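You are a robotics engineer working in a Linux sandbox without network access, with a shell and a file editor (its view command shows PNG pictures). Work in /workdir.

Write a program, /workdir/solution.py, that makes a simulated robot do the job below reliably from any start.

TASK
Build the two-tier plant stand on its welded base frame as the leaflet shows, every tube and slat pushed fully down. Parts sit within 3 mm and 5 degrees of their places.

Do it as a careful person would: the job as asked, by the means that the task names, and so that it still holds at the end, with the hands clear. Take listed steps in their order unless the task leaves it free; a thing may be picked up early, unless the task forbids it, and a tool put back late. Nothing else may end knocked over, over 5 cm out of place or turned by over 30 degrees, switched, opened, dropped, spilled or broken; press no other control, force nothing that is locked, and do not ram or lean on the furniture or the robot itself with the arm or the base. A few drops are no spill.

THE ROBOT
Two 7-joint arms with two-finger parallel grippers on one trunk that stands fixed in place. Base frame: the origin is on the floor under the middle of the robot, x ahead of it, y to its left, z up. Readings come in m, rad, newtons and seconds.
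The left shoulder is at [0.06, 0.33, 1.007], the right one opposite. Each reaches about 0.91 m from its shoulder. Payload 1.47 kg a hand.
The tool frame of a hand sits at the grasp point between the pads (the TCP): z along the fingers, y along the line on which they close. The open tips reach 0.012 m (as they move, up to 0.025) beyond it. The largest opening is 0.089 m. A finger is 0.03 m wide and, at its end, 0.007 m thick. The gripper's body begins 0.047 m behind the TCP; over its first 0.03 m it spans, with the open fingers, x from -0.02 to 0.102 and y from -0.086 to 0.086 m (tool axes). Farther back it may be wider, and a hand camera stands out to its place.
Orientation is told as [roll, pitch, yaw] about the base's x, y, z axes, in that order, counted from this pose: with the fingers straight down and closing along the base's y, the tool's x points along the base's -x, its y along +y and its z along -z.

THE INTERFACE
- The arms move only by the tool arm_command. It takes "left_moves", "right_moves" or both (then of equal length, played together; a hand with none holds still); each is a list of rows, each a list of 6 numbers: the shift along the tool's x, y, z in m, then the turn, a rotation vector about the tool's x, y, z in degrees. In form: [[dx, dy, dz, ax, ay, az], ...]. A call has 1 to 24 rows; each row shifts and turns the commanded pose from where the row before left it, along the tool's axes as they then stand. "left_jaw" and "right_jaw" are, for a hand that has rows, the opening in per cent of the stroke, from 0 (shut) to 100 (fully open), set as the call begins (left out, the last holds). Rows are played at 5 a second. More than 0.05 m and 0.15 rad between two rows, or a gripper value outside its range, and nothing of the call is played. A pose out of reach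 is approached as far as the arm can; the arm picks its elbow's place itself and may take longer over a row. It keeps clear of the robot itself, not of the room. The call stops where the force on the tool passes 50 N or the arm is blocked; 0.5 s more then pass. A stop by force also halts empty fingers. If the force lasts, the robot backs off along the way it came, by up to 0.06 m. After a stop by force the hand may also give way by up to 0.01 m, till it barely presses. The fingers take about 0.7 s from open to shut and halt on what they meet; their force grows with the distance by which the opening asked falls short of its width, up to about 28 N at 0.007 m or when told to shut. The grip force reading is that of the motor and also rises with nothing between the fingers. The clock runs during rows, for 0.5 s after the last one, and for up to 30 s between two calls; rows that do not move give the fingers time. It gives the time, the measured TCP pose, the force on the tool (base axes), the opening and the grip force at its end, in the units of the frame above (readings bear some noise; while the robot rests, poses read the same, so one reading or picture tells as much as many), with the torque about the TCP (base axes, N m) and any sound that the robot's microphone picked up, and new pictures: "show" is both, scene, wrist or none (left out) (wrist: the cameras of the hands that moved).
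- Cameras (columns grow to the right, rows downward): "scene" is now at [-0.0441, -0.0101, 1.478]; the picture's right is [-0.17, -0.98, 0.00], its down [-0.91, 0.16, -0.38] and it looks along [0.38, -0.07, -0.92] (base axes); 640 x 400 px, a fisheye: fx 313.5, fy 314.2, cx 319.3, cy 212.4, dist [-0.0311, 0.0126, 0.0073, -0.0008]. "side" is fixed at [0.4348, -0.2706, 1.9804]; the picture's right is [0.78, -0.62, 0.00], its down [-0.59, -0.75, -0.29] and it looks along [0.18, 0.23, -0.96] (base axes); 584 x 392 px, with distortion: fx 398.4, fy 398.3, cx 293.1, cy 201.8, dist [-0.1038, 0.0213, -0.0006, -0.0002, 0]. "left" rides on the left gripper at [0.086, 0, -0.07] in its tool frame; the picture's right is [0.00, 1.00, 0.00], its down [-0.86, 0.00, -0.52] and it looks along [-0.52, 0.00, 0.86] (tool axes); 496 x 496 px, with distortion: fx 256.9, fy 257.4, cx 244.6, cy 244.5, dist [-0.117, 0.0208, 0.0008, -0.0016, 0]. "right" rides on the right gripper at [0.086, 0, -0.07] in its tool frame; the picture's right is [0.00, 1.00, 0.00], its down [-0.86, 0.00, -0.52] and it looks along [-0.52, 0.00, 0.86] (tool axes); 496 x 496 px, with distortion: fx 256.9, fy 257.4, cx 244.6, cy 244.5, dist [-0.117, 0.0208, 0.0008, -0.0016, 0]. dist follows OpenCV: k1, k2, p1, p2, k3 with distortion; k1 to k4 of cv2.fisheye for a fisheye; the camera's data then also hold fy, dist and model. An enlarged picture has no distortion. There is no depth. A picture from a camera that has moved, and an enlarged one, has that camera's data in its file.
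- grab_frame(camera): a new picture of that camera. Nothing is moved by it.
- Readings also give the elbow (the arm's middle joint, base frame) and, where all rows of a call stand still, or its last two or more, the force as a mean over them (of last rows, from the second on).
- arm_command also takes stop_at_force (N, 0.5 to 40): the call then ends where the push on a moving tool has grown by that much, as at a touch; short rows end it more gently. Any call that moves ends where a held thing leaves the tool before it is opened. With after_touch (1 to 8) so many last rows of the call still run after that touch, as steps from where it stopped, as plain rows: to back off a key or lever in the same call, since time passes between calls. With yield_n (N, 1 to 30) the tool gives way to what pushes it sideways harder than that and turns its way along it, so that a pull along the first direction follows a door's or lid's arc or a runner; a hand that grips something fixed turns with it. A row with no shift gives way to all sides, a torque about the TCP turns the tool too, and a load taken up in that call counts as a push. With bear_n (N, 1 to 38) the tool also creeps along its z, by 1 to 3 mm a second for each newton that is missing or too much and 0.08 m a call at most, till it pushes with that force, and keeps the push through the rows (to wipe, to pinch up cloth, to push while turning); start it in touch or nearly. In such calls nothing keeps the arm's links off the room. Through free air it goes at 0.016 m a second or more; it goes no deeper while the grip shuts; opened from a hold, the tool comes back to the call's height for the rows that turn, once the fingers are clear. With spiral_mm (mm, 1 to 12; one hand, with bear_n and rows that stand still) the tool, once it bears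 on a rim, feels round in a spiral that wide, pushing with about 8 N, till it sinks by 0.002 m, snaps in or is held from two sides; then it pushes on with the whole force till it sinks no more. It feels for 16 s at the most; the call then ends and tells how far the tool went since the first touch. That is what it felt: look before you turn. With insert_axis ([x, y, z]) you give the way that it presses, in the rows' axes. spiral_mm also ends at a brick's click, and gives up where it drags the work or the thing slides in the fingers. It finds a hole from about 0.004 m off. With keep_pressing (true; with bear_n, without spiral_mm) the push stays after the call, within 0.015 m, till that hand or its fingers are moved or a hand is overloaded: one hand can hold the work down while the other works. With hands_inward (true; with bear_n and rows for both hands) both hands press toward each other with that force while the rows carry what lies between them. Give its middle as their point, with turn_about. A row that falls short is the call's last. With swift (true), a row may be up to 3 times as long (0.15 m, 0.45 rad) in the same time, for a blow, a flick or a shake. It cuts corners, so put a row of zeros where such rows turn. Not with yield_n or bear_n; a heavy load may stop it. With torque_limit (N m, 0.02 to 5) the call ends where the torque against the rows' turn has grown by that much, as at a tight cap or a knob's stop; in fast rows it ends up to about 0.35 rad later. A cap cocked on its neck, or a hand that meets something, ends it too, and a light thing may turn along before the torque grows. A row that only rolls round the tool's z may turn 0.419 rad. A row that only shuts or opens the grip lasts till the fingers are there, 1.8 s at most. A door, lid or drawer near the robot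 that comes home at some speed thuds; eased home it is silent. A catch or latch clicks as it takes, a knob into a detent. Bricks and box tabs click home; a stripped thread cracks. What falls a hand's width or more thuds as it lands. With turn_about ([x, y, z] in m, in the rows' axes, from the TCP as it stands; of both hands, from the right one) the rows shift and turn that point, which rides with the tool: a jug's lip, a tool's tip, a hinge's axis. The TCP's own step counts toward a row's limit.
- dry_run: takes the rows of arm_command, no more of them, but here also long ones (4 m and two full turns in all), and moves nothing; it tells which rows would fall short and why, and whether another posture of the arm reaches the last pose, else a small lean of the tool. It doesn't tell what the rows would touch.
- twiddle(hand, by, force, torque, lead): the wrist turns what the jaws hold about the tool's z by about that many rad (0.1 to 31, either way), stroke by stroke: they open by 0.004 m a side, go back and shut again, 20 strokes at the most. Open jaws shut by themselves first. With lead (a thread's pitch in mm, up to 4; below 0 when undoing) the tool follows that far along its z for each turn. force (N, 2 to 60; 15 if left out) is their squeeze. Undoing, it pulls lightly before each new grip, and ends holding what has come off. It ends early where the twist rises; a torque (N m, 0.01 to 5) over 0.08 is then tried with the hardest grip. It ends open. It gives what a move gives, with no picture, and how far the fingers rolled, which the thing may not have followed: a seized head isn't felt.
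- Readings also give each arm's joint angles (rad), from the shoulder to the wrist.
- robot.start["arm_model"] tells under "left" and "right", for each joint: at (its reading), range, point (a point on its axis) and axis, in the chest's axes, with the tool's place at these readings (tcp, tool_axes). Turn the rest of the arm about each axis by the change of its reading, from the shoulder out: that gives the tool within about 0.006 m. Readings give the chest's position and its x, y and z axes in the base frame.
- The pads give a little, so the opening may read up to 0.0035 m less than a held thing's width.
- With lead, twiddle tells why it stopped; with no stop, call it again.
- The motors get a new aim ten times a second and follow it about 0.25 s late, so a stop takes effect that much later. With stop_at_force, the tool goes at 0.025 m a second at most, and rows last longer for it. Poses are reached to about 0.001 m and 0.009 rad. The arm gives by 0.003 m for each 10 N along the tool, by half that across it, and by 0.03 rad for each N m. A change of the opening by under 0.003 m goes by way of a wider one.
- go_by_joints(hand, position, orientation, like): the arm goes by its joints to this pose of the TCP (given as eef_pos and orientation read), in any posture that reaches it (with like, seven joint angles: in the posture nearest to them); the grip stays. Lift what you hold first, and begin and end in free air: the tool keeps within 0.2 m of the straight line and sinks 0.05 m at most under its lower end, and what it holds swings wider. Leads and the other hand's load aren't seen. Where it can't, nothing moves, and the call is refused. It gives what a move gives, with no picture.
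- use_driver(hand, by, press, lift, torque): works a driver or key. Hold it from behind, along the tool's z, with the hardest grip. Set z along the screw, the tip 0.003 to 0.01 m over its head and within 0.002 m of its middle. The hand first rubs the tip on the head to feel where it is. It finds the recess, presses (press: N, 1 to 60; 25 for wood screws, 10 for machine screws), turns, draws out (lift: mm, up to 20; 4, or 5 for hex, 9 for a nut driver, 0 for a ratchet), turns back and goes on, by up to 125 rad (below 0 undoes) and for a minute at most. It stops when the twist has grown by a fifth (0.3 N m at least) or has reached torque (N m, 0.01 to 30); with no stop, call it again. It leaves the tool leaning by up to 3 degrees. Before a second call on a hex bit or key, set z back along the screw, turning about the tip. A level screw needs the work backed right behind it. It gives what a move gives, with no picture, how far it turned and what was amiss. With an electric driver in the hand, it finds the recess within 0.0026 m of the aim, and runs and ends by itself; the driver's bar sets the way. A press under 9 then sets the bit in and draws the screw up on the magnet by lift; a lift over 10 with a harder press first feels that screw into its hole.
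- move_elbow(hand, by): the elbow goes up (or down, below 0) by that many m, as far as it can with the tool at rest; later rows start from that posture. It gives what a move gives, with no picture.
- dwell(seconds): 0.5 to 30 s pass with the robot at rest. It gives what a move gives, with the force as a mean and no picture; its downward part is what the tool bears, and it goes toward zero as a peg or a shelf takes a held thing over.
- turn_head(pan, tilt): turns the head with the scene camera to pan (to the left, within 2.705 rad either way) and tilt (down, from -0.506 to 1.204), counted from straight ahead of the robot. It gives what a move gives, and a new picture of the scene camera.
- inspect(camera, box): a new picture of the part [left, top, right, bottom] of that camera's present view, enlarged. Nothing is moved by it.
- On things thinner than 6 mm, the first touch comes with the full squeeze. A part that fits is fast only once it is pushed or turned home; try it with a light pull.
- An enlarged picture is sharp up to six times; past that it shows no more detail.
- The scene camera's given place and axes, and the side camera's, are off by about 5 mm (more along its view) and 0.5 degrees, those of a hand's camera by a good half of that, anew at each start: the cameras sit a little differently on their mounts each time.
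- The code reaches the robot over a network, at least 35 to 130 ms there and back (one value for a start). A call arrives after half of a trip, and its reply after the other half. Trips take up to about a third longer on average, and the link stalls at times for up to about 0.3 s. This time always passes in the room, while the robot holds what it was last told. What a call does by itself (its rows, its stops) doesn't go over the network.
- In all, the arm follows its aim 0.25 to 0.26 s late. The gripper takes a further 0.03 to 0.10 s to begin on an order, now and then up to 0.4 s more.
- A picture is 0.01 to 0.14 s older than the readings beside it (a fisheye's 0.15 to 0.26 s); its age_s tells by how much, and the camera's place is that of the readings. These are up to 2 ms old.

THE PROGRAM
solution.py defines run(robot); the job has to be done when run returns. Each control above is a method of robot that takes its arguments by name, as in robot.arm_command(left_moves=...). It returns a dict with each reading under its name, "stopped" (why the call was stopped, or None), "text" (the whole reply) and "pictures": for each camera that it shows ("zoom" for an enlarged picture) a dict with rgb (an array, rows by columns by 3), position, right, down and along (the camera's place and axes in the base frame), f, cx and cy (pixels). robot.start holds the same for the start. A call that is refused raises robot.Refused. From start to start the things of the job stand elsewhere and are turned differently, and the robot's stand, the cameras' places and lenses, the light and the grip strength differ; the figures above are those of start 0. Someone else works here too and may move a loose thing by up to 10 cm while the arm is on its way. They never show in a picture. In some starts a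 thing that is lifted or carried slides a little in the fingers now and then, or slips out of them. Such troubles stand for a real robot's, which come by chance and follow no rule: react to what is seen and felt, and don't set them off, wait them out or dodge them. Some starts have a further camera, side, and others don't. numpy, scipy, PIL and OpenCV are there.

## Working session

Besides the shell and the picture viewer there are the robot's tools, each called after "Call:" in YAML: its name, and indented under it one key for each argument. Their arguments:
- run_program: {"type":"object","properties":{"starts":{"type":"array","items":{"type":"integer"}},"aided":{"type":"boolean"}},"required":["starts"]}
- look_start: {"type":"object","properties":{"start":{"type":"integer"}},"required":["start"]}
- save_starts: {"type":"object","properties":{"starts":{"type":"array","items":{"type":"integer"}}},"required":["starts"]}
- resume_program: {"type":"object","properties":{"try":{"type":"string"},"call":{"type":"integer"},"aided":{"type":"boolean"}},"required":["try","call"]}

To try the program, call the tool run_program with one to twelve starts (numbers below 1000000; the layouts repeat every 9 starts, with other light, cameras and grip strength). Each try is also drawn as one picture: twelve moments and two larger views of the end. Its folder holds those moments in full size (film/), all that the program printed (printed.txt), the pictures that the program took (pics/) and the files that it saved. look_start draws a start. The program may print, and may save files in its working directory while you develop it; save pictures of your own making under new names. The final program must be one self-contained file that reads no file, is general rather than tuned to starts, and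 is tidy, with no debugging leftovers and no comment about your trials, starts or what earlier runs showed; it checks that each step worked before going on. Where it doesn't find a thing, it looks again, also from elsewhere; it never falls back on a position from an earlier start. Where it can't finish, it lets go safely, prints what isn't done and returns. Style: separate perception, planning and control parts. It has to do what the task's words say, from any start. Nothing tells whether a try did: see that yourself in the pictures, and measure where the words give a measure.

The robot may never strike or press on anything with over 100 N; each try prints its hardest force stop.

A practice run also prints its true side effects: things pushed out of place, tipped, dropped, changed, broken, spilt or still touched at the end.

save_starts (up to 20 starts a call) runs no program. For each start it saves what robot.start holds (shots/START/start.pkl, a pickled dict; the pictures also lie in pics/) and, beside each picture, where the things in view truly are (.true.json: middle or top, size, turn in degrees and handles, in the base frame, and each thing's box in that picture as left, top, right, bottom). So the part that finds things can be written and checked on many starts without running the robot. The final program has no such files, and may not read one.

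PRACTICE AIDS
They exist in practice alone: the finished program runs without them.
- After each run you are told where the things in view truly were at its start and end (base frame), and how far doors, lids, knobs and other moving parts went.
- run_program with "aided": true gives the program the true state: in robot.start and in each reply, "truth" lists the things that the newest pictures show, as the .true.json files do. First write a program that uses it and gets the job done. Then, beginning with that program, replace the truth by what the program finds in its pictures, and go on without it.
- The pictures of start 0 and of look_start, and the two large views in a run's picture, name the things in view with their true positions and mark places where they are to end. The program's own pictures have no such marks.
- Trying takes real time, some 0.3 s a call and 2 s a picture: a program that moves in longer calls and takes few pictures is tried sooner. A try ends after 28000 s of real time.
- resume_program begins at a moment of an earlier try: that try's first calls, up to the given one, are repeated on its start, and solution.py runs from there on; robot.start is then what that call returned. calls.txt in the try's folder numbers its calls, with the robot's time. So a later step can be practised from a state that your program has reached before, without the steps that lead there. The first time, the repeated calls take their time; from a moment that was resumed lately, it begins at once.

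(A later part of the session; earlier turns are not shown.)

```bash
cd /workdir && sed -n 290,560p src/b_perception.py
```

```text
            self.cells[1:-1, 1:-1, level] = (least * np.minimum(voters / 2, 1)).reshape(size[:2])[1:-1, 1:-1]

    @staticmethod
    def votes(material, view, known):
        """At half size: each pixel's vote for the material (below zero for none), and how far its ray is free."""
        side = view.size // 2
        pixels = np.indices((side, side)).reshape(2, -1).T[:, ::-1] * 2.0
        depth, seen = (a.reshape(side, side) for a in cast(view.eye, view.rays(pixels), known + [view.gripper]))
        rival = PAINT if material == WOOD else WOOD
        vote, like_rival = view.likeness(material)[::2, ::2], view.likeness(rival)[::2, ::2]
        explained = np.isin(seen, (material, HAND, NOTHING) if material == PAINT else (material, HAND))
        explained = cv2.dilate(explained.astype(np.uint8), np.ones((3, 3), np.uint8)) > 0
        vote[(explained & (vote > 0.3)) | ((like_rival > 0.5) & (seen != rival))] = -1
        return vote, depth + np.where(seen == TABLE, 0.03, 0.004)

    def at(self, points):
        index = np.clip(np.rint((points - self.corner) / self.CELL).astype(int), 0, np.array(self.cells.shape) - 1)
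        return self.cells[index[..., 0], index[..., 1], index[..., 2]]

    def filled(self):
        return self.corner + np.argwhere(self.cells > 0.4) * self.CELL

    def clear_around(self, body):
        index = np.argwhere(self.cells > 0)
        near = index[distances(self.corner + index * self.CELL, [body]) < 0.008]
        self.cells[tuple(near.T)] = 0


def footprint(shape):
    """Points well inside and just outside the outline of a shape, at the height of its first box."""
    random = np.random.default_rng(0)
    reach = (np.abs(shape.boxes[:, :2]) + shape.boxes[:, 3:5]).max(0) + 0.015
    points = np.c_[random.uniform(-reach, reach, (1500, 2)), np.full(1500, shape.boxes[0, 2])]
    columns = shape.boxes[shape.boxes[:, 6] == shape.material] * [1, 1, 1, 1, 1, 99, 1, 1]
    depth = distances(points, [Body(Shape(shape.name, columns), np.eye(4))])
    return points[(depth < -0.004) & (depth > -0.016)][:40], points[(depth > 0.005) & (depth < 0.012)][:40]


def best_match(shape, hull, heights=None):
    """The pose at which the shape fills the hull best, and its score: lying level between two heights of its first
    box, or else at any height and slope."""
    random = np.random.default_rng(0)
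    inside, outside = footprint(shape)

    def scores(turned, places):
        return (hull.at(places[:, None] + inside @ turned.T).mean(1) - hull.at(places[:, None] + outside @ turned.T).mean(1))

    seeds = hull.filled()
    level = heights is not None
    if level:
        seeds = seeds[(seeds[:, 2] >= heights[0]) & (seeds[:, 2] <= heights[1])]
    if not len(seeds):
        return None, 0.0
    seeds = random.permutation(seeds)[:1200]
    anchor = shape.boxes[0, :3]
    slopes = [0] if level else [0, *range(8, 40, 10), *range(-8, -40, -10), 50, -50, 65, -65, 78, -78, 90]
    best, best_score = None, -1.0
    for yaw, slope in product(range(0, 180, 5 if level else 8), slopes):
        turned = (turn(Z, yaw) @ turn(Y, slope))[:3, :3]
        found = scores(turned, seeds - turned @ anchor)
        if found.max() > best_score:
            best, best_score = (seeds[found.argmax()] - turned @ anchor, yaw, slope), found.max()
    for _ in range(60):
        place, yaw, slope = best
        yaw, slope = yaw + random.normal(0, 1.5), slope + (0 if level else random.normal(0, 2))
        turned = (turn(Z, yaw) @ turn(Y, slope))[:3, :3]
        places = place + random.normal(size=(40, 3)) * [0.008, 0.003, 0 if level else 0.003] @ turned.T
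        found = scores(turned, places)
        if found.max() > best_score:
            best, best_score = (places[found.argmax()], yaw, slope), found.max()
    return shift(*best[0]) @ turn(Z, best[1]) @ turn(Y, best[2]), best_score


def plug_contrast(rail, views, others):
    """How clearly the pictures show something at a rail's pins and plugs."""
    steel = Shape("plugs", rail.shape.boxes[rail.shape.boxes[:, 6] == STEEL])
    points = apply(rail.pose, surface_points(steel, 0.003))
    contrast = [0.0]
    for view in views:
        depth, material = cast(view.eye, points - view.eye, others + [rail, view.gripper])
        pixels = view.project(points)
        shown = view.contains(pixels) & (material == STEEL)
        slope = np.hypot(*np.gradient(cv2.GaussianBlur(view.red, (0, 0), 0.8)))
        contrast += list(read(slope, pixels[shown]))
    return np.mean(contrast)


def identify(shape, pose, level, views, scene):
    """Tries the ways in which a part may lie about a rough pose of its long axis; the best Fit."""
    others = scene.bodies()
    if level:
        rolls = {SLAT: (0, 90), TUBE: (0,), RAIL: (0, 90)}[shape]
        fits = [fit(Body(shape, lowered(Body(shape, pose @ turn(X, roll)), scene.height)), views, others, NUDGED)
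                for roll in rolls]
    else:
        guesses = [pose @ turn(X, roll) for roll in range(0, 180 if shape is SLAT else 90, 30)]
        fits = [fit(Body(shape, guess), views, others, ADRIFT, guess) for guess in guesses]
        fits = [fit(Body(shape, found.pose), views, others, ADRIFT / 2, found.pose) for found in fits]
    best = max(fits, key=lambda found: found.quality)
    if shape is RAIL:
        poses = [best.pose @ turn(X, roll) for roll in (0, 90, 180, 270)]
        poses = [pose for pose in poses if lowered(Body(RAIL, pose), scene.height)[2, 3] < pose[2, 3] + 0.005] or poses
        best = best._replace(pose=max(poses, key=lambda pose: plug_contrast(Body(RAIL, pose), views, others)))
    return best


def facing_away(pose):
    """Of the two poses that a half turn makes alike, the one whose x points away from the robot."""
    return pose if pose[0, 0] >= 0 else pose @ HALF_TURNS[1]


def levelled(pose, height):
    return shift(pose[0, 3], pose[1, 3], height) @ turn(Z, np.arctan2(pose[1, 0], pose[0, 0]) / DEGREE)


def first_sight(views, scene):
    """The frame's pose while the table's height and the camera mounts are known only roughly, or None."""
    pose, score = best_match(FRAME, Hull(PAINT, views, scene, scene.others()), scene.height + np.array([-0.01, 0.04]))
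    if score < 0.5:
        return None
    for spread in (UNCALIBRATED * [1, 1, 2.5, 0.2, 0.2, 2], UNCALIBRATED * [0.5, 0.5, 1, 0.2, 0.2, 0.5]):
        scene.height = min(scene.height, pose[2, 3])
        pose = fit(Body(FRAME, pose), views, scene.others(), spread).pose
    scene.height = pose[2, 3]
    return facing_away(levelled(pose, scene.height))


def table_front(views, scene):
    """Where the light table top ends toward the robot."""
    xs, ys = np.arange(WORK_FRONT - 0.04, WORK_FRONT + 0.16, 0.002), np.linspace(-0.45, 0.45, 19)
    points = np.array([(x, y, scene.height) for y in ys for x in xs])
    rises = []
    for view in views:
        pixels = view.project(points)
        free = view.contains(pixels) & np.isinf(cast(view.eye, points - view.eye, [view.gripper])[0])
        light, free = np.log(read(view.red, pixels) + 10).reshape(len(ys), -1), free.reshape(len(ys), -1)
        rises.append(np.where(free[:, 4:] & free[:, :-4], light[:, 4:] - light[:, :-4], 0))
    return xs[2 + np.mean(rises, axis=(0, 1)).argmax()]


def update_stand(views, scene, others, spread=RESTING):
    """Fits the stand where it was last seen, and takes the new pose if the views are good enough; the Fit."""
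    found = fit(scene.stand(), views, others, spread)
    if found.quality > GOOD_FIT:
        scene.frame.pose = levelled(found.pose, scene.height)
    return found


def search_stand(views, scene):
    hull = Hull(PAINT, views, scene, [scene.table()])
    pose, _ = best_match(FRAME, hull, scene.height + np.array([0.01, 0.02]))
    if pose is None:
        return False
    last = scene.frame.pose
    scene.frame.pose = levelled(min((pose @ half for half in HALF_TURNS), key=lambda p: gap(p, last)[1]), scene.height)
    if update_stand(views, scene, scene.others(), NUDGED).quality > GOOD_FIT:
        return True
    scene.frame.pose = last
    return False


def parts_in_pockets(holder, views, scene):
    """The uprights and rails that stand in the holder at this pose and aren't known yet."""
    expected = [Body(shape, holder.pose @ pocket) for shape, pocket in POCKETS if scene.missing(shape) > 0]
    expected = [part for part in expected if all(gap(part.pose, known.pose)[0] > 0.015 for known in scene.loose)]
    around = scene.bodies(scene.holder) + [holder]
    fits = [(part, fit(part, views, around + [other for other in expected if other is not part], RESTING))
            for part in expected]
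    return [Body(part.shape, found.pose) for part, found in fits if found.quality > GOOD_FIT]


def update_holder(views, scene):
    """Finds the holder, where it was or anywhere, and what it holds."""
    found = scene.holder and fit(scene.holder, views, scene.bodies(scene.holder), NUDGED)
    if found and found.missed < REFUTED:
        holders = [Body(HOLDER, levelled(found.pose, scene.height))]
    else:
        last, scene.holder = scene.holder, None
        pose, score = best_match(HOLDER, Hull(WOOD, views, scene, scene.bodies()), scene.height + np.array([0.002, 0.01]))
        if score < 0.5:
            scene.holder = last
            return
        pose = fit(Body(HOLDER, levelled(pose, scene.height)), views, scene.bodies(), NUDGED).pose
        holders = [Body(HOLDER, levelled(pose, scene.height) @ half) for half in HALF_TURNS]
        holders.sort(key=lambda holder: gap(holder.pose, last.pose)[1] if last else 0)
    scene.holder, parts = max(((holder, parts_in_pockets(holder, views, scene)) for holder in holders),
                              key=lambda choice: len(choice[1]))
    scene.loose += parts


def search_parts(shape, views, scene):
    """Looks for the missing parts of a shape: first lying level on the table, then in any attitude."""
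    for level in (True, False):
        if scene.missing(shape) <= 0:
            return
        hull, failures = Hull(shape.material, views, scene, scene.bodies()), 0
        for slot in set(STEPS[0]) & set(scene.seated):
            shadow = Shape("shadow", [box((0, 0, -0.02), (2 * CORNER_Y, 0.04, 0.04), NOTHING)])
            hull.clear_around(Body(shadow, scene.frame.pose @ slot.pose))
        while scene.missing(shape) > 0 and failures < 4:
            pose, score = best_match(shape, hull, scene.height + np.array([0.005, 0.012]) if level else None)
            if score < 0.3:
                break
            found = identify(shape, pose, level, views, scene)
            hull.clear_around(Body(shape, pose))
            is_new = all(gap(found.pose, known.pose)[0] > 0.012 for known in scene.loose)
            if found.quality > GOOD_FIT + 0.05 and is_new:
                scene.loose.append(Body(shape, found.pose))
            else:
                failures += 1


def misplacement(slot, views, scene):
    """Fits a part at its place on the stand: the Fit, and how far the worse of its ends is from there."""
    place = Body(slot.shape, scene.frame.pose @ slot.pose)
    others = scene.others() + [scene.stand([other for other in scene.seated if other is not slot])]
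    found = fit(place, views, others, ON_PINS)
    ends = np.array([X, -X]) * slot.shape.half[0]
    return found, np.linalg.norm(apply(found.pose, ends) - apply(place.pose, ends), axis=1).max()


def take_stock(views, scene):
    """Brings the scene up to date from views of the whole table; whether the stand was found."""
    if update_stand(views, scene, scene.others(), NUDGED).quality < GOOD_FIT and not search_stand(views, scene):
        return False
    for part in list(scene.loose):
        found = fit(part, views, scene.bodies(part), RESTING)
        if found.quality > GOOD_FIT:
            part.pose = found.pose
        else:
            scene.loose.remove(part)
    for slot in reversed(list(scene.seated)):
        if not any(other in scene.seated for other in borne_by(slot)):
            found, error = misplacement(slot, views, scene)
            if found.missed > REFUTED or (found.quality > GOOD_FIT and error > 0.004):
                scene.seated.remove(slot)
    for slot in SLOTS:
        if slot in scene.open_slots() and scene.missing(slot.shape) > 0:
            found, error = misplacement(slot, views, scene)
            if found.quality > 0.7 and error < 0.003:
                scene.seated.append(slot)
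    update_holder(views, scene)
    for shape in (RAIL, TUBE, SLAT):
        search_parts(shape, views, scene)
    return True


def fit_in_hand(body, view, scene):
    """Fits a held part: as it lay between the pads before or, if the picture doesn't bear that out, as it has slid."""
    others = scene.bodies()
    steady = fit(body, [view], others, GRIPPED, view.tool)
    if steady.quality > GOOD_FIT and gap(steady.pose, body.pose)[0] < 0.001:
        return steady
    slid = fit(body, [view], others, SLID, view.tool)
    return slid if slid.quality > max(GOOD_FIT, steady.quality - 0.05) else steady
```

```bash
cd /workdir && cat src/c_planning.py
```

```text
# ======================================================================================================================
# Planning
# ======================================================================================================================

class Kinematics:
    """The joints of one arm, from the model that the robot gives."""

    EASY = np.array([0, 0.6, 0, 1.6, 0, 0.6, 0])
    WEIGHTS = np.array([1, 1, 1, 1, 1, 1, 0.3])
    HAND_LENGTH, WRIST_OFFSET, ARM_LENGTH = 0.247, 0.076, 0.649

    def __init__(self, start, hand):
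        model = start["arm_model"][hand]
        chest = shift(*start["chest position"])
        chest[:3, :3] = np.array(start["chest axes"]).T
        tool = shift(*model["tcp"])
        tool[:3, :3] = np.array(model["tool_axes"]).T
        self.tool = chest @ tool
        self.zero, self.limits = np.array(model["at"]), np.array(model["range"]).T + [[0.12], [-0.12]]
        self.points = apply(chest, np.array(model["point"]))
        self.axes = unit(np.array(model["axis"]) @ chest[:3, :3].T)

    def forward(self, joints):
        """The tool's pose, and a point on each joint's axis with that axis."""
        pose, points, axes = np.eye(4), np.empty((7, 3)), np.empty((7, 3))
        for i, angle in enumerate(joints - self.zero):
            points[i], axes[i] = apply(pose, self.points[i]), pose[:3, :3] @ self.axes[i]
            step = np.eye(4)
            step[:3, :3] = cv2.Rodrigues(self.axes[i] * angle)[0]
            step[:3, 3] = self.points[i] - step[:3, :3] @ self.points[i]
            pose = pose @ step
        return pose @ self.tool, points, axes

    def slack(self, tools):
        """How much nearer the shoulder the wrist can be than at full stretch, for one tool pose or many."""
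        fingers = tools[..., :3, 2]
        reach = tools[..., :3, 3] - self.HAND_LENGTH * fingers - self.points[0]
        along = (reach * fingers).sum(-1)
        across = np.sqrt(np.maximum((reach * reach).sum(-1) - along ** 2, 0))
        return self.ARM_LENGTH - np.hypot(along, across - self.WRIST_OFFSET)

    def descend(self, goal, joints):
        """Joint angles that reach the goal, found from the given ones and drawn toward an easy posture, or None."""
        for rounds_left in range(70, -1, -1):
            pose, points, axes = self.forward(joints)
            error = np.r_[goal[:3, 3] - pose[:3, 3], 0.2 * cv2.Rodrigues(goal[:3, :3] @ pose[:3, :3].T)[0].ravel()]
            jacobian = np.r_[np.cross(axes, pose[:3, 3] - points).T, 0.2 * axes.T]
            solver = jacobian.T @ np.linalg.inv(jacobian @ jacobian.T + 1e-4 * np.eye(6))
            ease = (self.EASY - joints) * self.WEIGHTS * (0.15 if rounds_left > 20 else 0)
            step = solver @ (error - jacobian @ ease) + ease
            joints = np.clip(joints + step * min(1, 0.35 / (np.abs(step).max() + 1e-9)), *self.limits)
        return joints if np.linalg.norm(error) < 0.001 else None

    def posture(self, goal):
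        """An easy posture for the goal that keeps the arm off the walls, or None."""
        if self.slack(goal) < 0.003:
            return None
        for wrist in ((0, 0.6, 0), (0, 0.6, 2.4), (0, 0.6, -2.4), (1.4, 1, 0), (-1.4, 1, 0), (0, -0.8, 0)):
            joints = self.descend(goal, np.r_[self.EASY[:4], wrist])
            if joints is not None and np.abs(joints - self.EASY)[[0, 2]].max() < 1.5:
                if np.abs(self.spine(joints)[:, 1]).max() < WORK_SIDE - ARM_RADIUS:
                    return joints
        return None

    def spine(self, joints):
        """Points along the arm from the elbow to the wrist."""
        points = self.forward(joints)[1]
        return np.r_[np.linspace(points[3], points[4], 8), np.linspace(points[4], points[6], 3)]


ARM_RADIUS = 0.06
Grasp = namedtuple("Grasp", "pose width cost")
Target = namedtuple("Target", "pose slot cost")
Access = namedtuple("Access", "tool opening way")
Move = namedtuple("Move", "hand part grasp pick target")


@cache
def gripper_points(opening, give=0.0):
    """Points on the gripper at an opening, and the room that each should keep."""
    points = surface_points(gripper_shape(opening), 0.006)
    return points, np.interp(points[:, 2], [-0.11, -0.03, 0], [0.008, 0.004, 0.0005]) - give


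@cache
def part_points(shape):
    return surface_points(shape, 0.008)


@cache
def grasps(shape):
    """The ways to grip a part across its length, as tool poses in the part's frame."""
    pad = np.array(list(product(np.linspace(-FINGER_HALF_WIDTH, FINGER_HALF_WIDTH, 16), [0],
                                np.linspace(-0.02, FINGER_REACH, 24))))
    if shape is TUBE:
        leans, offsets, usual = (-60, -68, -30, -22, -15, 0, 15, 30), (0.036, 0.02, 0), -60
    else:
        leans, offsets, usual = (30, 20, 38, 10, 45, 0, 55, -15, -30), (0, 0.02, -0.02, 0.045, -0.045, 0.07, -0.07), 30
    found = []
    for lean, offset, overlap, roll in product(leans, offsets, (0.007, -0.002), (0, 90, 180, 270)):
        width, height = 2 * shape.half[[1, 2] if roll % 180 == 0 else [2, 1]]
        tool = hand_pose((0, 0, 0), 0, lean)
        tool[2, 3] = -height / 2 - overlap - apply(tool, pad)[:, 2].min()
        touching = apply(tool, pad)
        tool[0, 3] = offset - touching[np.abs(touching[:, 2]) < height / 2, 0].mean()
        tool = turn(X, roll) @ tool
        room = distances(apply(tool, gripper_points(round(width + 0.005, 4))[0]), [Body(shape, np.eye(4))]).min()
        cost = abs(lean - usual) / 40 + abs(offset - offsets[0]) / 0.03 + 0.3 * (overlap < 0)
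        if room > 0.002:
            found += [Grasp(half @ tool, round(width, 4), cost) for half in HALF_TURNS]
    return found


def keep_out(scene):
    """The walls at the sides, and the back of the table, where the leaflet stands."""
    walls = [box((0.7, side * (WORK_SIDE + 0.1), 1), (1.4, 0.2, 2), NOTHING) for side in SIDES]
    return Body(Shape("bounds", walls + [box((1.11, 0, scene.height), (0.4, 0.57, 0.54), NOTHING)]), np.eye(4))


def is_clear(tools, points, margins, bodies):
    """Whether points that ride with the tool keep their margins from the bodies at all these tool poses."""
    for tool in tools:
        placed = apply(tool, points)
        centre, radius = (placed.max(0) + placed.min(0)) / 2, np.linalg.norm(np.ptp(placed, axis=0)) / 2
        for body in bodies:
            beyond = np.abs(apply(inverse(body.pose), centre) - body.shape.boxes[:, :3]) - body.shape.boxes[:, 3:6]
            near = body.shape.boxes[np.linalg.norm(np.maximum(beyond, 0), axis=1) < radius + np.max(margins)]
            if len(near) and (distances(placed, [Body(Shape("near", near), body.pose)]) < margins).any():
                return False
    return True


def along(tool, way, lengths):
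    return [shift(*(way * length)) @ tool for length in lengths]


class Planner:
    """Chooses hands, grasps and paths that are within reach and clear of everything known."""

    WAY_LENGTH = 0.06

    def __init__(self, start, scene):
        self.scene = scene
        self.arms = {hand: Kinematics(start, hand) for hand in HANDS}

    def obstacles(self, *left_out):
        return self.scene.bodies(*left_out) + [keep_out(self.scene)]

    def strain(self, hand, tools):
        """How awkward tool poses are for a hand; infinite where they plainly can't be taken."""
        slack = self.arms[hand].slack(tools)
        outward = SIDES[HANDS.index(hand)]
        corners = np.array([(0.102, 0, -0.047), (0, 0.05, -0.04), (0, -0.05, -0.04), (0, 0, FINGER_REACH)])
        lowest = (tools[..., 2, :3] @ corners.T).min(-1) + tools[..., 2, 3]
        cost = (np.maximum(0.04 - slack, 0) * 25 + np.maximum(tools[..., 2, 2] + 0.75, 0)
                + np.maximum(-tools[..., 0, 0], 0) + np.maximum(-tools[..., 2, 0], 0)
                + np.maximum(outward * tools[..., 1, 2], 0) + np.maximum(-outward * tools[..., 1, 3], 0) * 3)
        return np.where((slack > 0.012) & (tools[..., 2, 2] < 0.2) & (lowest > self.scene.height), cost, np.inf)

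    def access(self, hand, tool, width, obstacles, give=0.0):
        """The opening and the way by which the hand can come to a gripping pose and leave it, or None. The give is
        taken off the room that the gripper keeps."""
        closing = tool[:3, 1]
        ways = ([unit(Z - closing[2] * closing)] if abs(closing[2]) < 0.8 else []) + [-tool[:3, 2]]
        if not is_clear([tool], *gripper_points(round(width + 0.005, 4), give), obstacles):
            return None
        for way, extra in product(ways, (0.016, 0.01, 0.005)):
            opening = round(width + extra, 4)
            path = along(tool, way, np.linspace(0, self.WAY_LENGTH, 6))
            if is_clear(path, *gripper_points(opening, give), obstacles) and self.arms[hand].slack(path[-1]) > 0.005:
                joints = self.arms[hand].posture(tool)
                if joints is None or distances(self.arms[hand].spine(joints), obstacles[:-1]).min() < ARM_RADIUS:
                    return None
                return Access(tool, opening, way)
        return None

    def pick(self, hand, part, grasp):
        """The Access for taking a part with a grasp and lifting it, or None."""
        obstacles = self.obstacles(part)
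        tool = part.pose @ grasp.pose
        access = self.access(hand, tool, grasp.width, obstacles)
        if access and is_clear(along(tool, Z, (0.02, 0.04)), *gripper_points(grasp.width), obstacles):
            return access
        return None

    def place(self, hand, part, grasp, target, give=0.0):
        """The Access for setting a held part down on a target from above and letting it go, or None."""
        obstacles = self.obstacles(part)
        tool = target.pose @ grasp.pose
        lowering = along(tool, Z, (0.0, 0.02, 0.04))
        others = [other for other in self.scene.loose if other is not part]
        if (self.arms[hand].slack(lowering[-1]) > 0.005
                and is_clear(lowering, *gripper_points(grasp.width, give), obstacles)
                and is_clear(along(target.pose, Z, (0.0, 0.02)), part_points(part.shape), 0.002, others)
                and is_clear(along(target.pose, Z, (0.04, 0.08, 0.12)), part_points(part.shape), 0.002, obstacles)):
            return self.access(hand, tool, grasp.width, obstacles, give)
        return None

    def slot_targets(self, slots):
        return [Target(self.scene.frame.pose @ slot.pose @ symmetry, slot, 1.5 * rank)
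                for rank, slot in enumerate(slots) for symmetry in slot.shape.symmetries]

    def best_move(self, parts, targets):
        """The easiest way to bring one of the parts to one of the targets with a single grasp, or None."""
        options = grasps(parts[0].shape)
        poses, costs = np.array([grasp.pose for grasp in options]), np.array([grasp.cost for grasp in options])
        picking = np.array([[self.strain(hand, part.pose @ poses) + self.reluctance(part) for part in parts]
                            for hand in HANDS])
        placing = np.array([[self.strain(hand, target.pose @ poses) + target.cost for target in targets]
                            for hand in HANDS])
        total = picking[:, :, None] + placing[:, None] + costs
        picks, places = {}, {}
        for _ in range(2500):
            h, p, t, g = np.unravel_index(total.argmin(), total.shape)
            if np.isinf(total[h, p, t, g]):
                break
            hand, part = HANDS[h], parts[p]
            if (h, p, g) not in picks:
                picks[h, p, g] = self.pick(hand, part, options[g])
            if not picks[h, p, g]:
                total[h, p, :, g] = np.inf
            elif self.place(hand, part, options[g], targets[t]):
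                return Move(hand, part, options[g], picks[h, p, g], targets[t])
            else:
                total[h, p, t, g] = np.inf
        return None

    def is_by_stand(self, part):
        offset = np.abs(apply(inverse(self.scene.frame.pose), part.position))
        return offset[0] < CORNER_X + 0.17 and offset[1] < CORNER_Y + 0.06

    def reluctance(self, part):
        """Parts that lie on or by the stand go first, then the nearer ones."""
        return 2 * (abs(part.position[1]) + part.position[0]) - 8 * self.is_by_stand(part)

    def resting_places(self, part):
        """Free places on the table for a part, each as its pose at rest and the Targets that lead to that."""
        shape, scene = part.shape, self.scene
        attitudes = {SLAT: [np.eye(4)], TUBE: [turn(Y, -90), np.eye(4)], RAIL: [np.eye(4)]}[shape]
        spots = product((0.68, 0.62, 0.75), (0.24, -0.24, 0.3, -0.3, 0.37, -0.37, 0.44, -0.44), (0, 45, -45, 90))
        obstacles = self.obstacles(part)[1:]
        for (x, y, yaw), attitude in product(sorted(spots, key=lambda spot: (abs(spot[2]), abs(spot[1]))), attitudes):
            rest = lowered(Body(shape, shift(x, y) @ turn(Z, yaw) @ attitude), scene.height)
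            on_table = apply(rest, part_points(shape))[:, 0].min() > scene.front + 0.04
            if on_table and is_clear([rest], part_points(shape), 0.03, obstacles):
                tilts = (0, 45, -45) if shape is SLAT else (0,)
                poses = [(lowered(Body(shape, rest @ turn(X, tilt)), scene.height + 0.007 * (tilt != 0)), abs(tilt) / 15)
                         for tilt in tilts]
                yield rest, [Target(pose @ symmetry, None, cost) for pose, cost in poses for symmetry in shape.symmetries]

    def set_aside(self, part, slots=None):
        """A move that puts a part on a free place, from which one of the slots can be filled if any are given."""
        for tries, (rest, targets) in enumerate(self.resting_places(part)):
            if tries > 30:
                break
            move = self.best_move([part], targets)
            if move and slots:
                now, part.pose = part.pose, rest
                onward = self.best_move([part], self.slot_targets(slots))
                part.pose = now
                move = onward and move
            if move:
                return move
        return None

    def next_move(self, slots):
        """The move that fills one of the slots, or else brings a part to where that can be done, or else clears a
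        part out of the way; or None."""
        parts = sorted((part for part in self.scene.loose if part.shape is slots[0].shape), key=self.reluctance)
        if not parts:
            return None
        urgent = [part for part in parts if self.is_by_stand(part)]
        for choice in filter(None, (urgent, parts)):
            move = self.best_move(choice, self.slot_targets(slots))
            for part in choice[:2]:
                move = move or self.set_aside(part, slots)
            if move:
                return move
        moves = (self.set_aside(part) for part in self.scene.loose if self.is_by_stand(part))
        return next(filter(None, moves), None)

    def route(self, hand, start, goal, points, margin):
        """Poses above the start and the goal between which the points that ride with the tool pass over everything."""
        obstacles, route = self.scene.bodies(), None
        lowest = min(start[2, 3], goal[2, 3])
        for height in np.arange(lowest, max(lowest + 0.01, self.scene.height + 0.4), 0.02):
            raised = [shift(z=max(height - pose[2, 3], 0)) @ pose for pose in (start, goal)]
            if route and min(self.arms[hand].slack(pose) for pose in raised) < 0.003:
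                break
            route, ends = raised, [shift(z=height - pose[2, 3]) @ pose for pose in (start, goal)]
            distance, angle = gap(*ends)
            path = [between(*ends, share) for share in np.linspace(0, 1, 2 + int((distance + 0.12 * angle) / 0.02))]
            if is_clear(path, points, margin, obstacles) and is_clear(path[1:-1], points, 0.0, [keep_out(self.scene)]):
                break
        return route

    def inspection_pose(self, hand, tool, part):
        """A tool pose near the given one at which a held upright hangs over bare table and shows its lower end."""
        things = self.scene.bodies()[1:]
        offsets = sorted(product(np.arange(-0.06, 0.07, 0.015), repeat=2), key=lambda offset: np.hypot(*offset))
        for offset in offsets:
            moved = shift(*offset, 0)
            eye, foot = apply(moved @ tool, np.array([0.086, 0, -0.07])), apply(moved, part.position - TUBE.half[0] * Z)
            behind = foot + (foot - eye) * (self.scene.height - foot[2]) / (foot[2] - eye[2])
            if (behind[0] > self.scene.front + 0.03 and distances(np.linspace(foot, behind, 5), things).min() > 0.022
                    and self.arms[hand].slack(moved @ tool) > 0.008
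                    and is_clear([moved @ tool], *gripper_points(BAR), things)):
                return moved @ tool
        return tool

    def building_place(self):
        """The frame's pose for building, near enough for the hands to lie along the slats, and what is in the way."""
        now, options = self.scene.frame.pose, []
        points = apply(shift(z=0.001), part_points(FRAME))
        holder = self.scene.holder
        roomy = 0.0 if holder is None else np.sign(holder.position[1]) * min(abs(holder.position[1]) - 0.22, 0)
        for y in sorted(np.arange(-0.025, 0.026, 0.005), key=lambda y: abs(y - roomy)):
            goal = shift(BUILDING_DISTANCE, y, self.scene.height)
            path = [between(now, goal, share) for share in np.linspace(0.2, 1, 5)]
            options.append((goal, [body for body in self.scene.others()[1:] if not is_clear(path, points, 0.008, [body])]))
        return min(options, key=lambda option: len(option[1]))


BUILDING_DISTANCE = 0.655
```

```bash
cd /workdir && cat src/d_control.py src/e_job.py
```

```text
# ======================================================================================================================
# Control
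# ======================================================================================================================

class Setback(Exception):
    """Something didn't go as planned, and the scene has to be looked over."""


class Arm:
    """Moves one arm and checks each reply."""

    FINGERS_DOWN = np.diag([-1.0, 1.0, -1.0])
    STILL = [0.0] * 6

    def __init__(self, robot, hand):
        self.robot, self.hand = robot, hand
        self.mount, self.grey = np.zeros(6), None
        self.held_width = None
        self.note(robot.start)

    def note(self, reply):
        """Takes the readings of a reply; whether the call ended at a touch that it was asked to feel for."""
        self.tool = shift(*reply[f"{self.hand}_eef_pos"])
        self.tool[:3, :3] = Rotation.from_euler("xyz", reply[f"{self.hand}_orientation"]).as_matrix() @ self.FINGERS_DOWN
        self.opening = reply[f"{self.hand}_grip_width"]
        self.joints, self.force = np.array(reply[f"{self.hand}_joint angles"]), np.array(reply[f"{self.hand}_force"])
        stopped = reply["stopped"] or ""
        if self.held_width and ("left the tool" in stopped or self.opening < self.held_width / 2):
            self.held_width = None
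            raise Setback(f"the part slipped out of the {self.hand} hand")
        if "blocked" in stopped or "passed its limit" in stopped:
            raise Setback(f"the {self.hand} arm was stopped: {stopped}")
        return bool(stopped)

    def command(self, rows, opening=None, **options):
        options[f"{self.hand}_moves"] = rows
        if opening is not None:
            options[f"{self.hand}_jaw"] = float(np.clip(100 * opening / STROKE, 0, 100))
        try:
            return self.robot.arm_command(**options)
        except self.robot.Refused as refusal:
            raise Setback(f"the {self.hand} arm refused a move: {refusal}") from None

    def move(self, goal, step=0.03, touch=None):
        """Goes straight to the goal, by so much a row; with a touch force, whether it ended at such a touch."""
        distance, angle = gap(self.tool, goal)
        count = int(max(distance / step, angle / 0.11)) + 1
        poses = [between(self.tool, goal, share) for share in np.linspace(0, 1, count + 1)]
        rows = [(twist_of(inverse(a) @ b) / [1, 1, 1, DEGREE, DEGREE, DEGREE]).tolist() for a, b in zip(poses, poses[1:])]
        options = {"stop_at_force": touch} if touch else {}
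        return any(self.note(self.command(rows[first:first + 24], **options)) for first in range(0, count, 24))

    def glide(self, goal, touch=6):
        """A short move close to things, which mustn't meet any."""
        if self.move(goal, 0.005, touch):
            raise Setback(f"the {self.hand} hand touched something on its way")

    def settle(self, goal):
        """Takes out what is left of the way to the goal."""
        for _ in range(2):
            distance, angle = gap(self.tool, goal)
            if distance < 0.0013 and angle < 0.01:
                return
            self.glide(goal)
        distance, angle = gap(self.tool, goal)
        if distance > 0.004 or angle > 0.04:
            raise Setback(f"the {self.hand} hand can't take its pose")

    def swing(self, goal, posture):
        """Goes to the goal by the joints, into the given posture; whether the robot took that on."""
        orientation = Rotation.from_matrix(goal[:3, :3] @ self.FINGERS_DOWN).as_euler("xyz")
        try:
            self.note(self.robot.go_by_joints(hand=self.hand, position=goal[:3, 3].tolist(),
                                              orientation=orientation.tolist(), like=posture.tolist()))
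        except self.robot.Refused:
            return False
        return True

    def open(self, opening):
        self.held_width = None
        self.note(self.command([self.STILL], opening))

    def grip(self, width):
        """Shuts the fingers on a part of that width."""
        self.note(self.command([self.STILL], 0))
        if not -0.004 < self.opening - width < 0.003:
            raise Setback(f"the {self.hand} hand shut to {self.opening * 1000:.0f} mm instead of {width * 1000:.0f} mm")
        self.held_width = width

    def push(self, goal, force):
        """Goes down slowly toward the goal, up to that force; whether something bore the push."""
        return self.move(goal, 0.003, touch=force) or self.force[2] > force / 3

    def feel_down(self, force):
        """Bears down and feels round until what the hand holds sinks in."""
        down = (-self.tool[2, :3]).tolist()
        self.note(self.command([self.STILL] * 3, bear_n=force, spiral_mm=5, insert_axis=down))

    def look(self):
        reply = self.command([self.STILL] * 2, show="wrist")
        self.note(reply)
        picture = reply["pictures"][self.hand]
        if self.grey is None:
            self.grey = colour_cast(picture["rgb"])
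        return View(self.hand, picture, self.tool, self.opening, self.mount, self.grey)


# ======================================================================================================================
# The job
# ======================================================================================================================

class Builder:
    """Works through the leaflet, and looks the table over after every setback."""

    PATIENCE = 10

    def __init__(self, robot):
        self.scene = Scene()
        self.planner = Planner(robot.start, self.scene)
        self.arms = {hand: Arm(robot, hand) for hand in HANDS}
        self.active = None
        self.surveys = 0
        self.home = None

    # ---------------------------------------------------------------------------------------------------- getting about

    def over_table(self, hand, x, y, height, heading, lean):
        """A tool pose that is mirrored for the right hand."""
        side = SIDES[HANDS.index(hand)]
        return hand_pose((x, side * y, self.scene.height + height), side * heading, lean)

    def waiting_pose(self, hand):
        return self.over_table(hand, 0.54, 0.37, 0.32, 0, 35)

    def use(self, hand):
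        """The arm for the next piece of work, after the other one has made room."""
        if self.active not in (None, hand):
            self.travel(self.arms[self.active], self.waiting_pose(self.active))
        self.active = hand
        return self.arms[hand]

    def travel(self, arm, goal, load=None):
        """Goes up, over and down to the goal. A load is the held part, posed in the tool's frame."""
        kinematics = self.planner.arms[arm.hand]
        points = gripper_points(round(arm.opening, 2))[0]
        if load:
            points = np.r_[points, apply(load.pose, part_points(load.shape))]
        posture = kinematics.posture(goal)
        change = 0 if posture is None else np.abs(posture - arm.joints).max()
        by_joints = change > (1.6 if load else 0.5)
        above_start, above_goal = self.planner.route(arm.hand, arm.tool, goal, points, 0.06 if by_joints else 0.02)
        if gap(arm.tool, above_start)[0] > 0.003:
            arm.move(above_start)
        if not (by_joints and arm.swing(above_goal, posture)):
            arm.move(above_goal)
        if gap(above_goal, goal)[0] > 0.003:
            arm.move(goal)
        distance, angle = gap(arm.tool, goal)
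        if distance > 0.02 or angle > 0.1:
            raise Setback(f"the {arm.hand} hand fell short of its goal")

    def unfold(self):
        """Brings both hands from wherever they start to their waiting poses."""
        for hand in reversed(HANDS):
            arm, goal = self.arms[hand], self.waiting_pose(hand)
            if not arm.swing(goal, self.planner.arms[hand].posture(goal)):
                arm.move(goal)

    # ---------------------------------------------------------------------------------------------------------- looking

    def look_from(self, hand, poses):
        arm, views = self.use(hand), []
        for pose in poses:
            if self.planner.arms[hand].slack(pose) > 0.01:
                self.travel(arm, pose)
                if arm.opening > 0.002:
                    arm.open(0)
                views.append(arm.look())
        return views

    def overview(self):
        """Views of the whole table, from other places each time."""
        dx, dy = ((0, 0), (0.03, -0.04), (-0.03, 0.03), (0.04, 0.03), (-0.02, -0.05))[self.surveys % 5]
        spots = [(0.56, 0.33, 0.29, 0, 35), (0.7, 0.36, 0.26, 0, 25), (0.6, 0.12, 0.29, 0, 35)]
        if self.scene.seated:
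            spots[2:] = [(0.72, 0.14, 0.28, -20, 30), (0.54, 0.08, 0.27, 0, 45)]
        self.surveys += 1
        return [view for hand in sorted(HANDS, key=lambda hand: hand != self.active)
                for view in self.look_from(hand, [self.over_table(hand, x + dx, y + dy, *rest) for x, y, *rest in spots])]

    def first_look(self):
        """Finds the frame, and by it the table's height and the errors of the camera mounts; then the parts."""
        scene, views = self.scene, self.overview()
        pose = first_sight(views, scene)
        if pose is None:
            raise Setback("the base frame isn't to be seen")
        scene.frame = Body(FRAME, pose)
        x, y = pose[:2, 3]
        close = []
        for hand in sorted(HANDS, key=lambda hand: hand != self.active):
            side = SIDES[HANDS.index(hand)]
            close += self.look_from(hand, [self.over_table(hand, x + dx, side * y + dy, *rest) for dx, dy, *rest in
                                           ((-0.055, 0, 0.18, 0, 22), (-0.065, 0.07, 0.18, -90, 30), (-0.095, 0.02, 0.19, -20, 55))])
        calibration = calibrate(views + close, scene)
        if calibration is None:
            scene.frame = None
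            raise Setback("the views of the base frame don't agree")
        mounts, scene.frame.pose = calibration
        for view in views + close:
            view.remount(mounts[view.hand])
        for hand, arm in self.arms.items():
            arm.mount = mounts[hand]
        scene.height, self.home = scene.frame.position[2], scene.frame.pose
        scene.front = table_front(views, scene)
        take_stock(views, scene)

    def survey(self):
        if not self.scene.frame:
            self.first_look()
        elif not take_stock(self.overview(), self.scene):
            raise Setback("the stand isn't to be seen")

    def check_stand(self, view, spread):
        if update_stand([view], self.scene, self.scene.others(), spread).missed > REFUTED:
            raise Setback("the stand isn't where it should be")

    # ------------------------------------------------------------------------------------------------- moving the frame

    def bring_frame(self):
        """Draws the frame by its near bar to where the hands can lie along the slats."""
        scene = self.scene
        goal, in_the_way = self.planner.building_place()
        for part in in_the_way:
            move = part in scene.loose and self.planner.set_aside(part)
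            if move:
                return self.carry_out(move)
        arm, hold = self.use("left"), hand_pose((-CORNER_X, 0, 0.034), -90, 30)
        self.travel(arm, shift(z=0.09) @ scene.frame.pose @ hold)
        arm.open(0.04)
        self.check_stand(arm.look(), NUDGED)
        tool = scene.frame.pose @ hold
        arm.move(shift(z=0.04) @ tool)
        arm.settle(shift(z=0.04) @ tool)
        arm.glide(tool)
        arm.grip(BAR)
        self.check_stand(arm.look(), RESTING)
        grip = inverse(scene.frame.pose) @ arm.tool
        stuck = arm.move(goal @ grip, 0.005, touch=20)
        scene.frame.pose = levelled(arm.tool @ inverse(grip), scene.height)
        arm.open(0.04)
        arm.move(shift(z=0.09) @ arm.tool)
        self.check_stand(arm.look(), NUDGED)
        if stuck:
            raise Setback("the base frame is stuck")

    def put_back(self):
        """Pushes the finished stand by its near bar back to where the frame stood."""
        scene = self.scene
        length = self.home[0, 3] - scene.frame.position[0]
        path = along(scene.frame.pose, X, np.linspace(0, length, 5))
        if length < 0.02 or not is_clear(path, part_points(scene.stand().shape), 0.003, scene.others()[1:]):
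            return
        arm, lean = self.use("left"), 60
        reach = FINGER_REACH * np.sin(lean * DEGREE) + FINGER_HALF_WIDTH * np.cos(lean * DEGREE)
        touching = scene.frame.pose @ hand_pose((-CORNER_X - BAR / 2 - reach, 0, 0.024), 0, lean)
        before = shift(-0.015) @ touching
        self.travel(arm, shift(-0.03, 0, 0.04) @ before)
        arm.open(0.06)
        arm.glide(before)
        arm.move(shift(length) @ touching, 0.005, touch=38)
        scene.frame.pose = shift(max(arm.tool[0, 3] - touching[0, 3], 0)) @ scene.frame.pose
        arm.move(shift(-0.04) @ arm.tool, 0.01)

    # ------------------------------------------------------------------------------------------------- handling a part

    def pick_up(self, arm, move):
        """Takes the part, with a close look before and after the grip; the part as posed in the tool's frame."""
        scene, part, access = self.scene, move.part, move.pick
        self.travel(arm, along(access.tool, access.way, [Planner.WAY_LENGTH])[0])
        arm.open(access.opening)
        found = fit(part, [arm.look()], scene.bodies(part), RESTING)
        if found.missed > REFUTED or gap(found.pose, part.pose)[0] > 0.008:
            raise Setback(f"the {part.shape.name} isn't where it was")
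        if found.quality > GOOD_FIT:
            part.pose = found.pose
        tool = part.pose @ move.grasp.pose
        near = along(tool, access.way, [0.035])[0]
        arm.glide(near)
        arm.settle(near)
        if arm.move(tool, 0.005, touch=5) and gap(arm.tool, tool)[0] > 0.004:
            raise Setback(f"the fingers met something beside the {part.shape.name}")
        arm.grip(move.grasp.width)
        scene.loose.remove(part)
        load = Body(part.shape, inverse(move.grasp.pose @ motion(twist_of(inverse(tool) @ arm.tool) * [1, 0, 1, 0, 1, 0])))
        if not self.check_load(arm, load, arm.look()):
            raise Setback(f"the {part.shape.name} isn't in the hand as it should be")
        if arm.move(shift(z=0.035) @ arm.tool, 0.005, touch=20):
            raise Setback(f"the {part.shape.name} is caught")
        return load

    def check_load(self, arm, load, view):
        """Takes from the view how the part lies in the hand now; false if it isn't there to be seen."""
        found = fit_in_hand(Body(load.shape, arm.tool @ load.pose), view, self.scene)
        if found.quality > GOOD_FIT:
            load.pose = inverse(arm.tool) @ found.pose
        return found.missed < REFUTED

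    def choose_target(self, arm, load, targets):
        """The first of the targets that the part can be brought to as it lies in the hand, with its Access."""
        grasp, part = Grasp(inverse(load.pose), round(arm.held_width, 4), 0), Body(load.shape, arm.tool @ load.pose)
        for target in targets:
            if np.isfinite(self.planner.strain(arm.hand, shift(z=0.004) @ target.pose @ grasp.pose)):
                access = (self.planner.place(arm.hand, part, grasp, target)
                          or self.planner.place(arm.hand, part, grasp, target, give=0.004))
                if access:
                    return target, access
        return None, None

    def seat(self, arm, load, target):
        """Lines the part up over its pins or plugs and pushes it down; whether it went home."""
        scene, slot = self.scene, target.slot
        place = inverse(scene.frame.pose) @ target.pose

        def tool_at(height):
            return shift(z=height) @ scene.frame.pose @ place @ inverse(load.pose)

        def height_now():
            return arm.tool[2, 3] - tool_at(0)[2, 3]

        for attempt in range(3):
            hover = tool_at(slot.depth + 0.012)
            if load.shape is TUBE:
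                hover = self.planner.inspection_pose(arm.hand, hover, Body(TUBE, hover @ load.pose))
            if attempt == 0:
                self.travel(arm, shift(z=0.015) @ hover, load)
            arm.move(hover, 0.005, touch=6)
            view = arm.look()
            if (not self.check_load(arm, load, view)
                    or update_stand([view], scene, scene.others() + [Body(load.shape, arm.tool @ load.pose)]).missed > REFUTED
                    or not self.choose_target(arm, load, [target._replace(pose=scene.frame.pose @ place)])[0]):
                return False
            if gap(arm.tool, tool_at(slot.depth + 0.012))[0] > 0.006:
                arm.move(tool_at(slot.depth + 0.012), 0.01)
            if not arm.move(tool_at(slot.depth + 0.004), 0.005, touch=6):
                arm.settle(tool_at(slot.depth + 0.004))
            borne = arm.push(tool_at(-0.012), 12)
            if 0.004 < height_now() < slot.depth + 0.004:
                arm.feel_down(18)
            if borne and -0.008 < height_now() < 0.004:
                return True
            arm.move(shift(z=slot.depth + 0.012 - height_now()) @ arm.tool, 0.005)
        return False

    def let_go(self, arm, access):
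        arm.open(min(access.opening, arm.held_width + 0.01))
        arm.move(along(arm.tool, access.way, [0.02])[0], 0.006)
        arm.move(along(arm.tool, access.way, [Planner.WAY_LENGTH - 0.01])[0], 0.02)

    def set_down(self, arm, load, targets):
        """Lays the held part on the first free place that suits the grip."""
        target, access = self.choose_target(arm, load, targets)
        if not target:
            raise Setback(f"there is no place to put the {load.shape.name}")
        self.travel(arm, shift(z=0.025) @ access.tool, load)
        arm.move(shift(z=-0.002) @ access.tool, 0.004, touch=5)
        self.let_go(arm, access)

    def carry_out(self, move):
        """Takes one part to the stand, or to a better place on the table."""
        scene, arm = self.scene, self.use(move.hand)
        load = self.pick_up(arm, move)
        if move.target.slot:
            targets = [move.target] + self.planner.slot_targets(scene.open_slots())
            target, access = self.choose_target(arm, load, targets)
            if target and self.seat(arm, load, target):
                self.let_go(arm, access)
                scene.seated.append(target.slot)
                view = arm.look()
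                update_stand([view], scene, scene.others())
                found, error = misplacement(target.slot, [view], scene)
                if found.missed > REFUTED or (found.quality > GOOD_FIT and error > 0.006):
                    raise Setback(f"{target.slot.name} doesn't look seated")
                return print(f"{target.slot.name} is in place")
        part = Body(load.shape, arm.tool @ load.pose)
        spare = (target for _, targets in self.planner.resting_places(part) for target in targets)
        self.set_down(arm, load, spare if move.target.slot else [move.target, *spare])
        raise Setback(f"the {load.shape.name} was put down, to be taken anew")

    # ---------------------------------------------------------------------------------------------------- the whole job

    def back_off(self):
        """Lowers whatever is still held until it rests, lets go, and takes the hand up."""
        if self.active:
            arm = self.arms[self.active]
            if arm.held_width:
                arm.move(shift(z=self.scene.height + 0.02 - arm.tool[2, 3]) @ arm.tool, 0.005, touch=5)
            if 0.002 < arm.opening < STROKE / 2:
                arm.open(arm.opening + 0.007)
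            way = Z if abs(arm.tool[2, 1]) < 0.8 else -arm.tool[:3, 2]
            arm.move(along(arm.tool, way, [0.05])[0], 0.005, touch=15)

    def advance(self):
        """Does the next thing that is to be done."""
        scene, slots = self.scene, self.scene.open_slots()
        offset = scene.frame.position[:2] - (BUILDING_DISTANCE, 0)
        if not scene.seated and (np.abs(offset) > (0.012, 0.035)).any():
            return self.bring_frame()
        move = self.planner.next_move(slots)
        if not move:
            raise Setback(f"no part is to be had for {slots[0].name}")
        self.carry_out(move)

    def build(self):
        """Goes on until a last look shows the stand complete, or until setbacks keep it from getting any further."""
        setbacks, furthest = 0, 0
        self.unfold()
        while setbacks < self.PATIENCE:
            try:
                if setbacks:
                    self.back_off()
                self.survey()
                while self.scene.open_slots():
                    self.advance()
                self.survey()
                if not self.scene.open_slots():
                    return True
                raise Setback("the last look shows a part out of place")
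            except Setback as setback:
                print(f"setback: {setback}")
                setbacks = 1 if len(self.scene.seated) > furthest else setbacks + 1
                furthest = max(furthest, len(self.scene.seated))
        return False

    def withdraw(self, done):
        try:
            if done:
                self.put_back()
            else:
                self.back_off()
            for hand, arm in self.arms.items():
                self.travel(arm, self.waiting_pose(hand))
        except Setback as setback:
            print(f"the hands may not be clear: {setback}")


def run(robot):
    builder = Builder(robot)
    done = builder.build()
    builder.withdraw(done)
    if done:
        print("the plant stand is built")
    else:
        print("not done:", ", ".join(slot.name for slot in SLOTS if slot not in builder.scene.seated) or "the last check")
```

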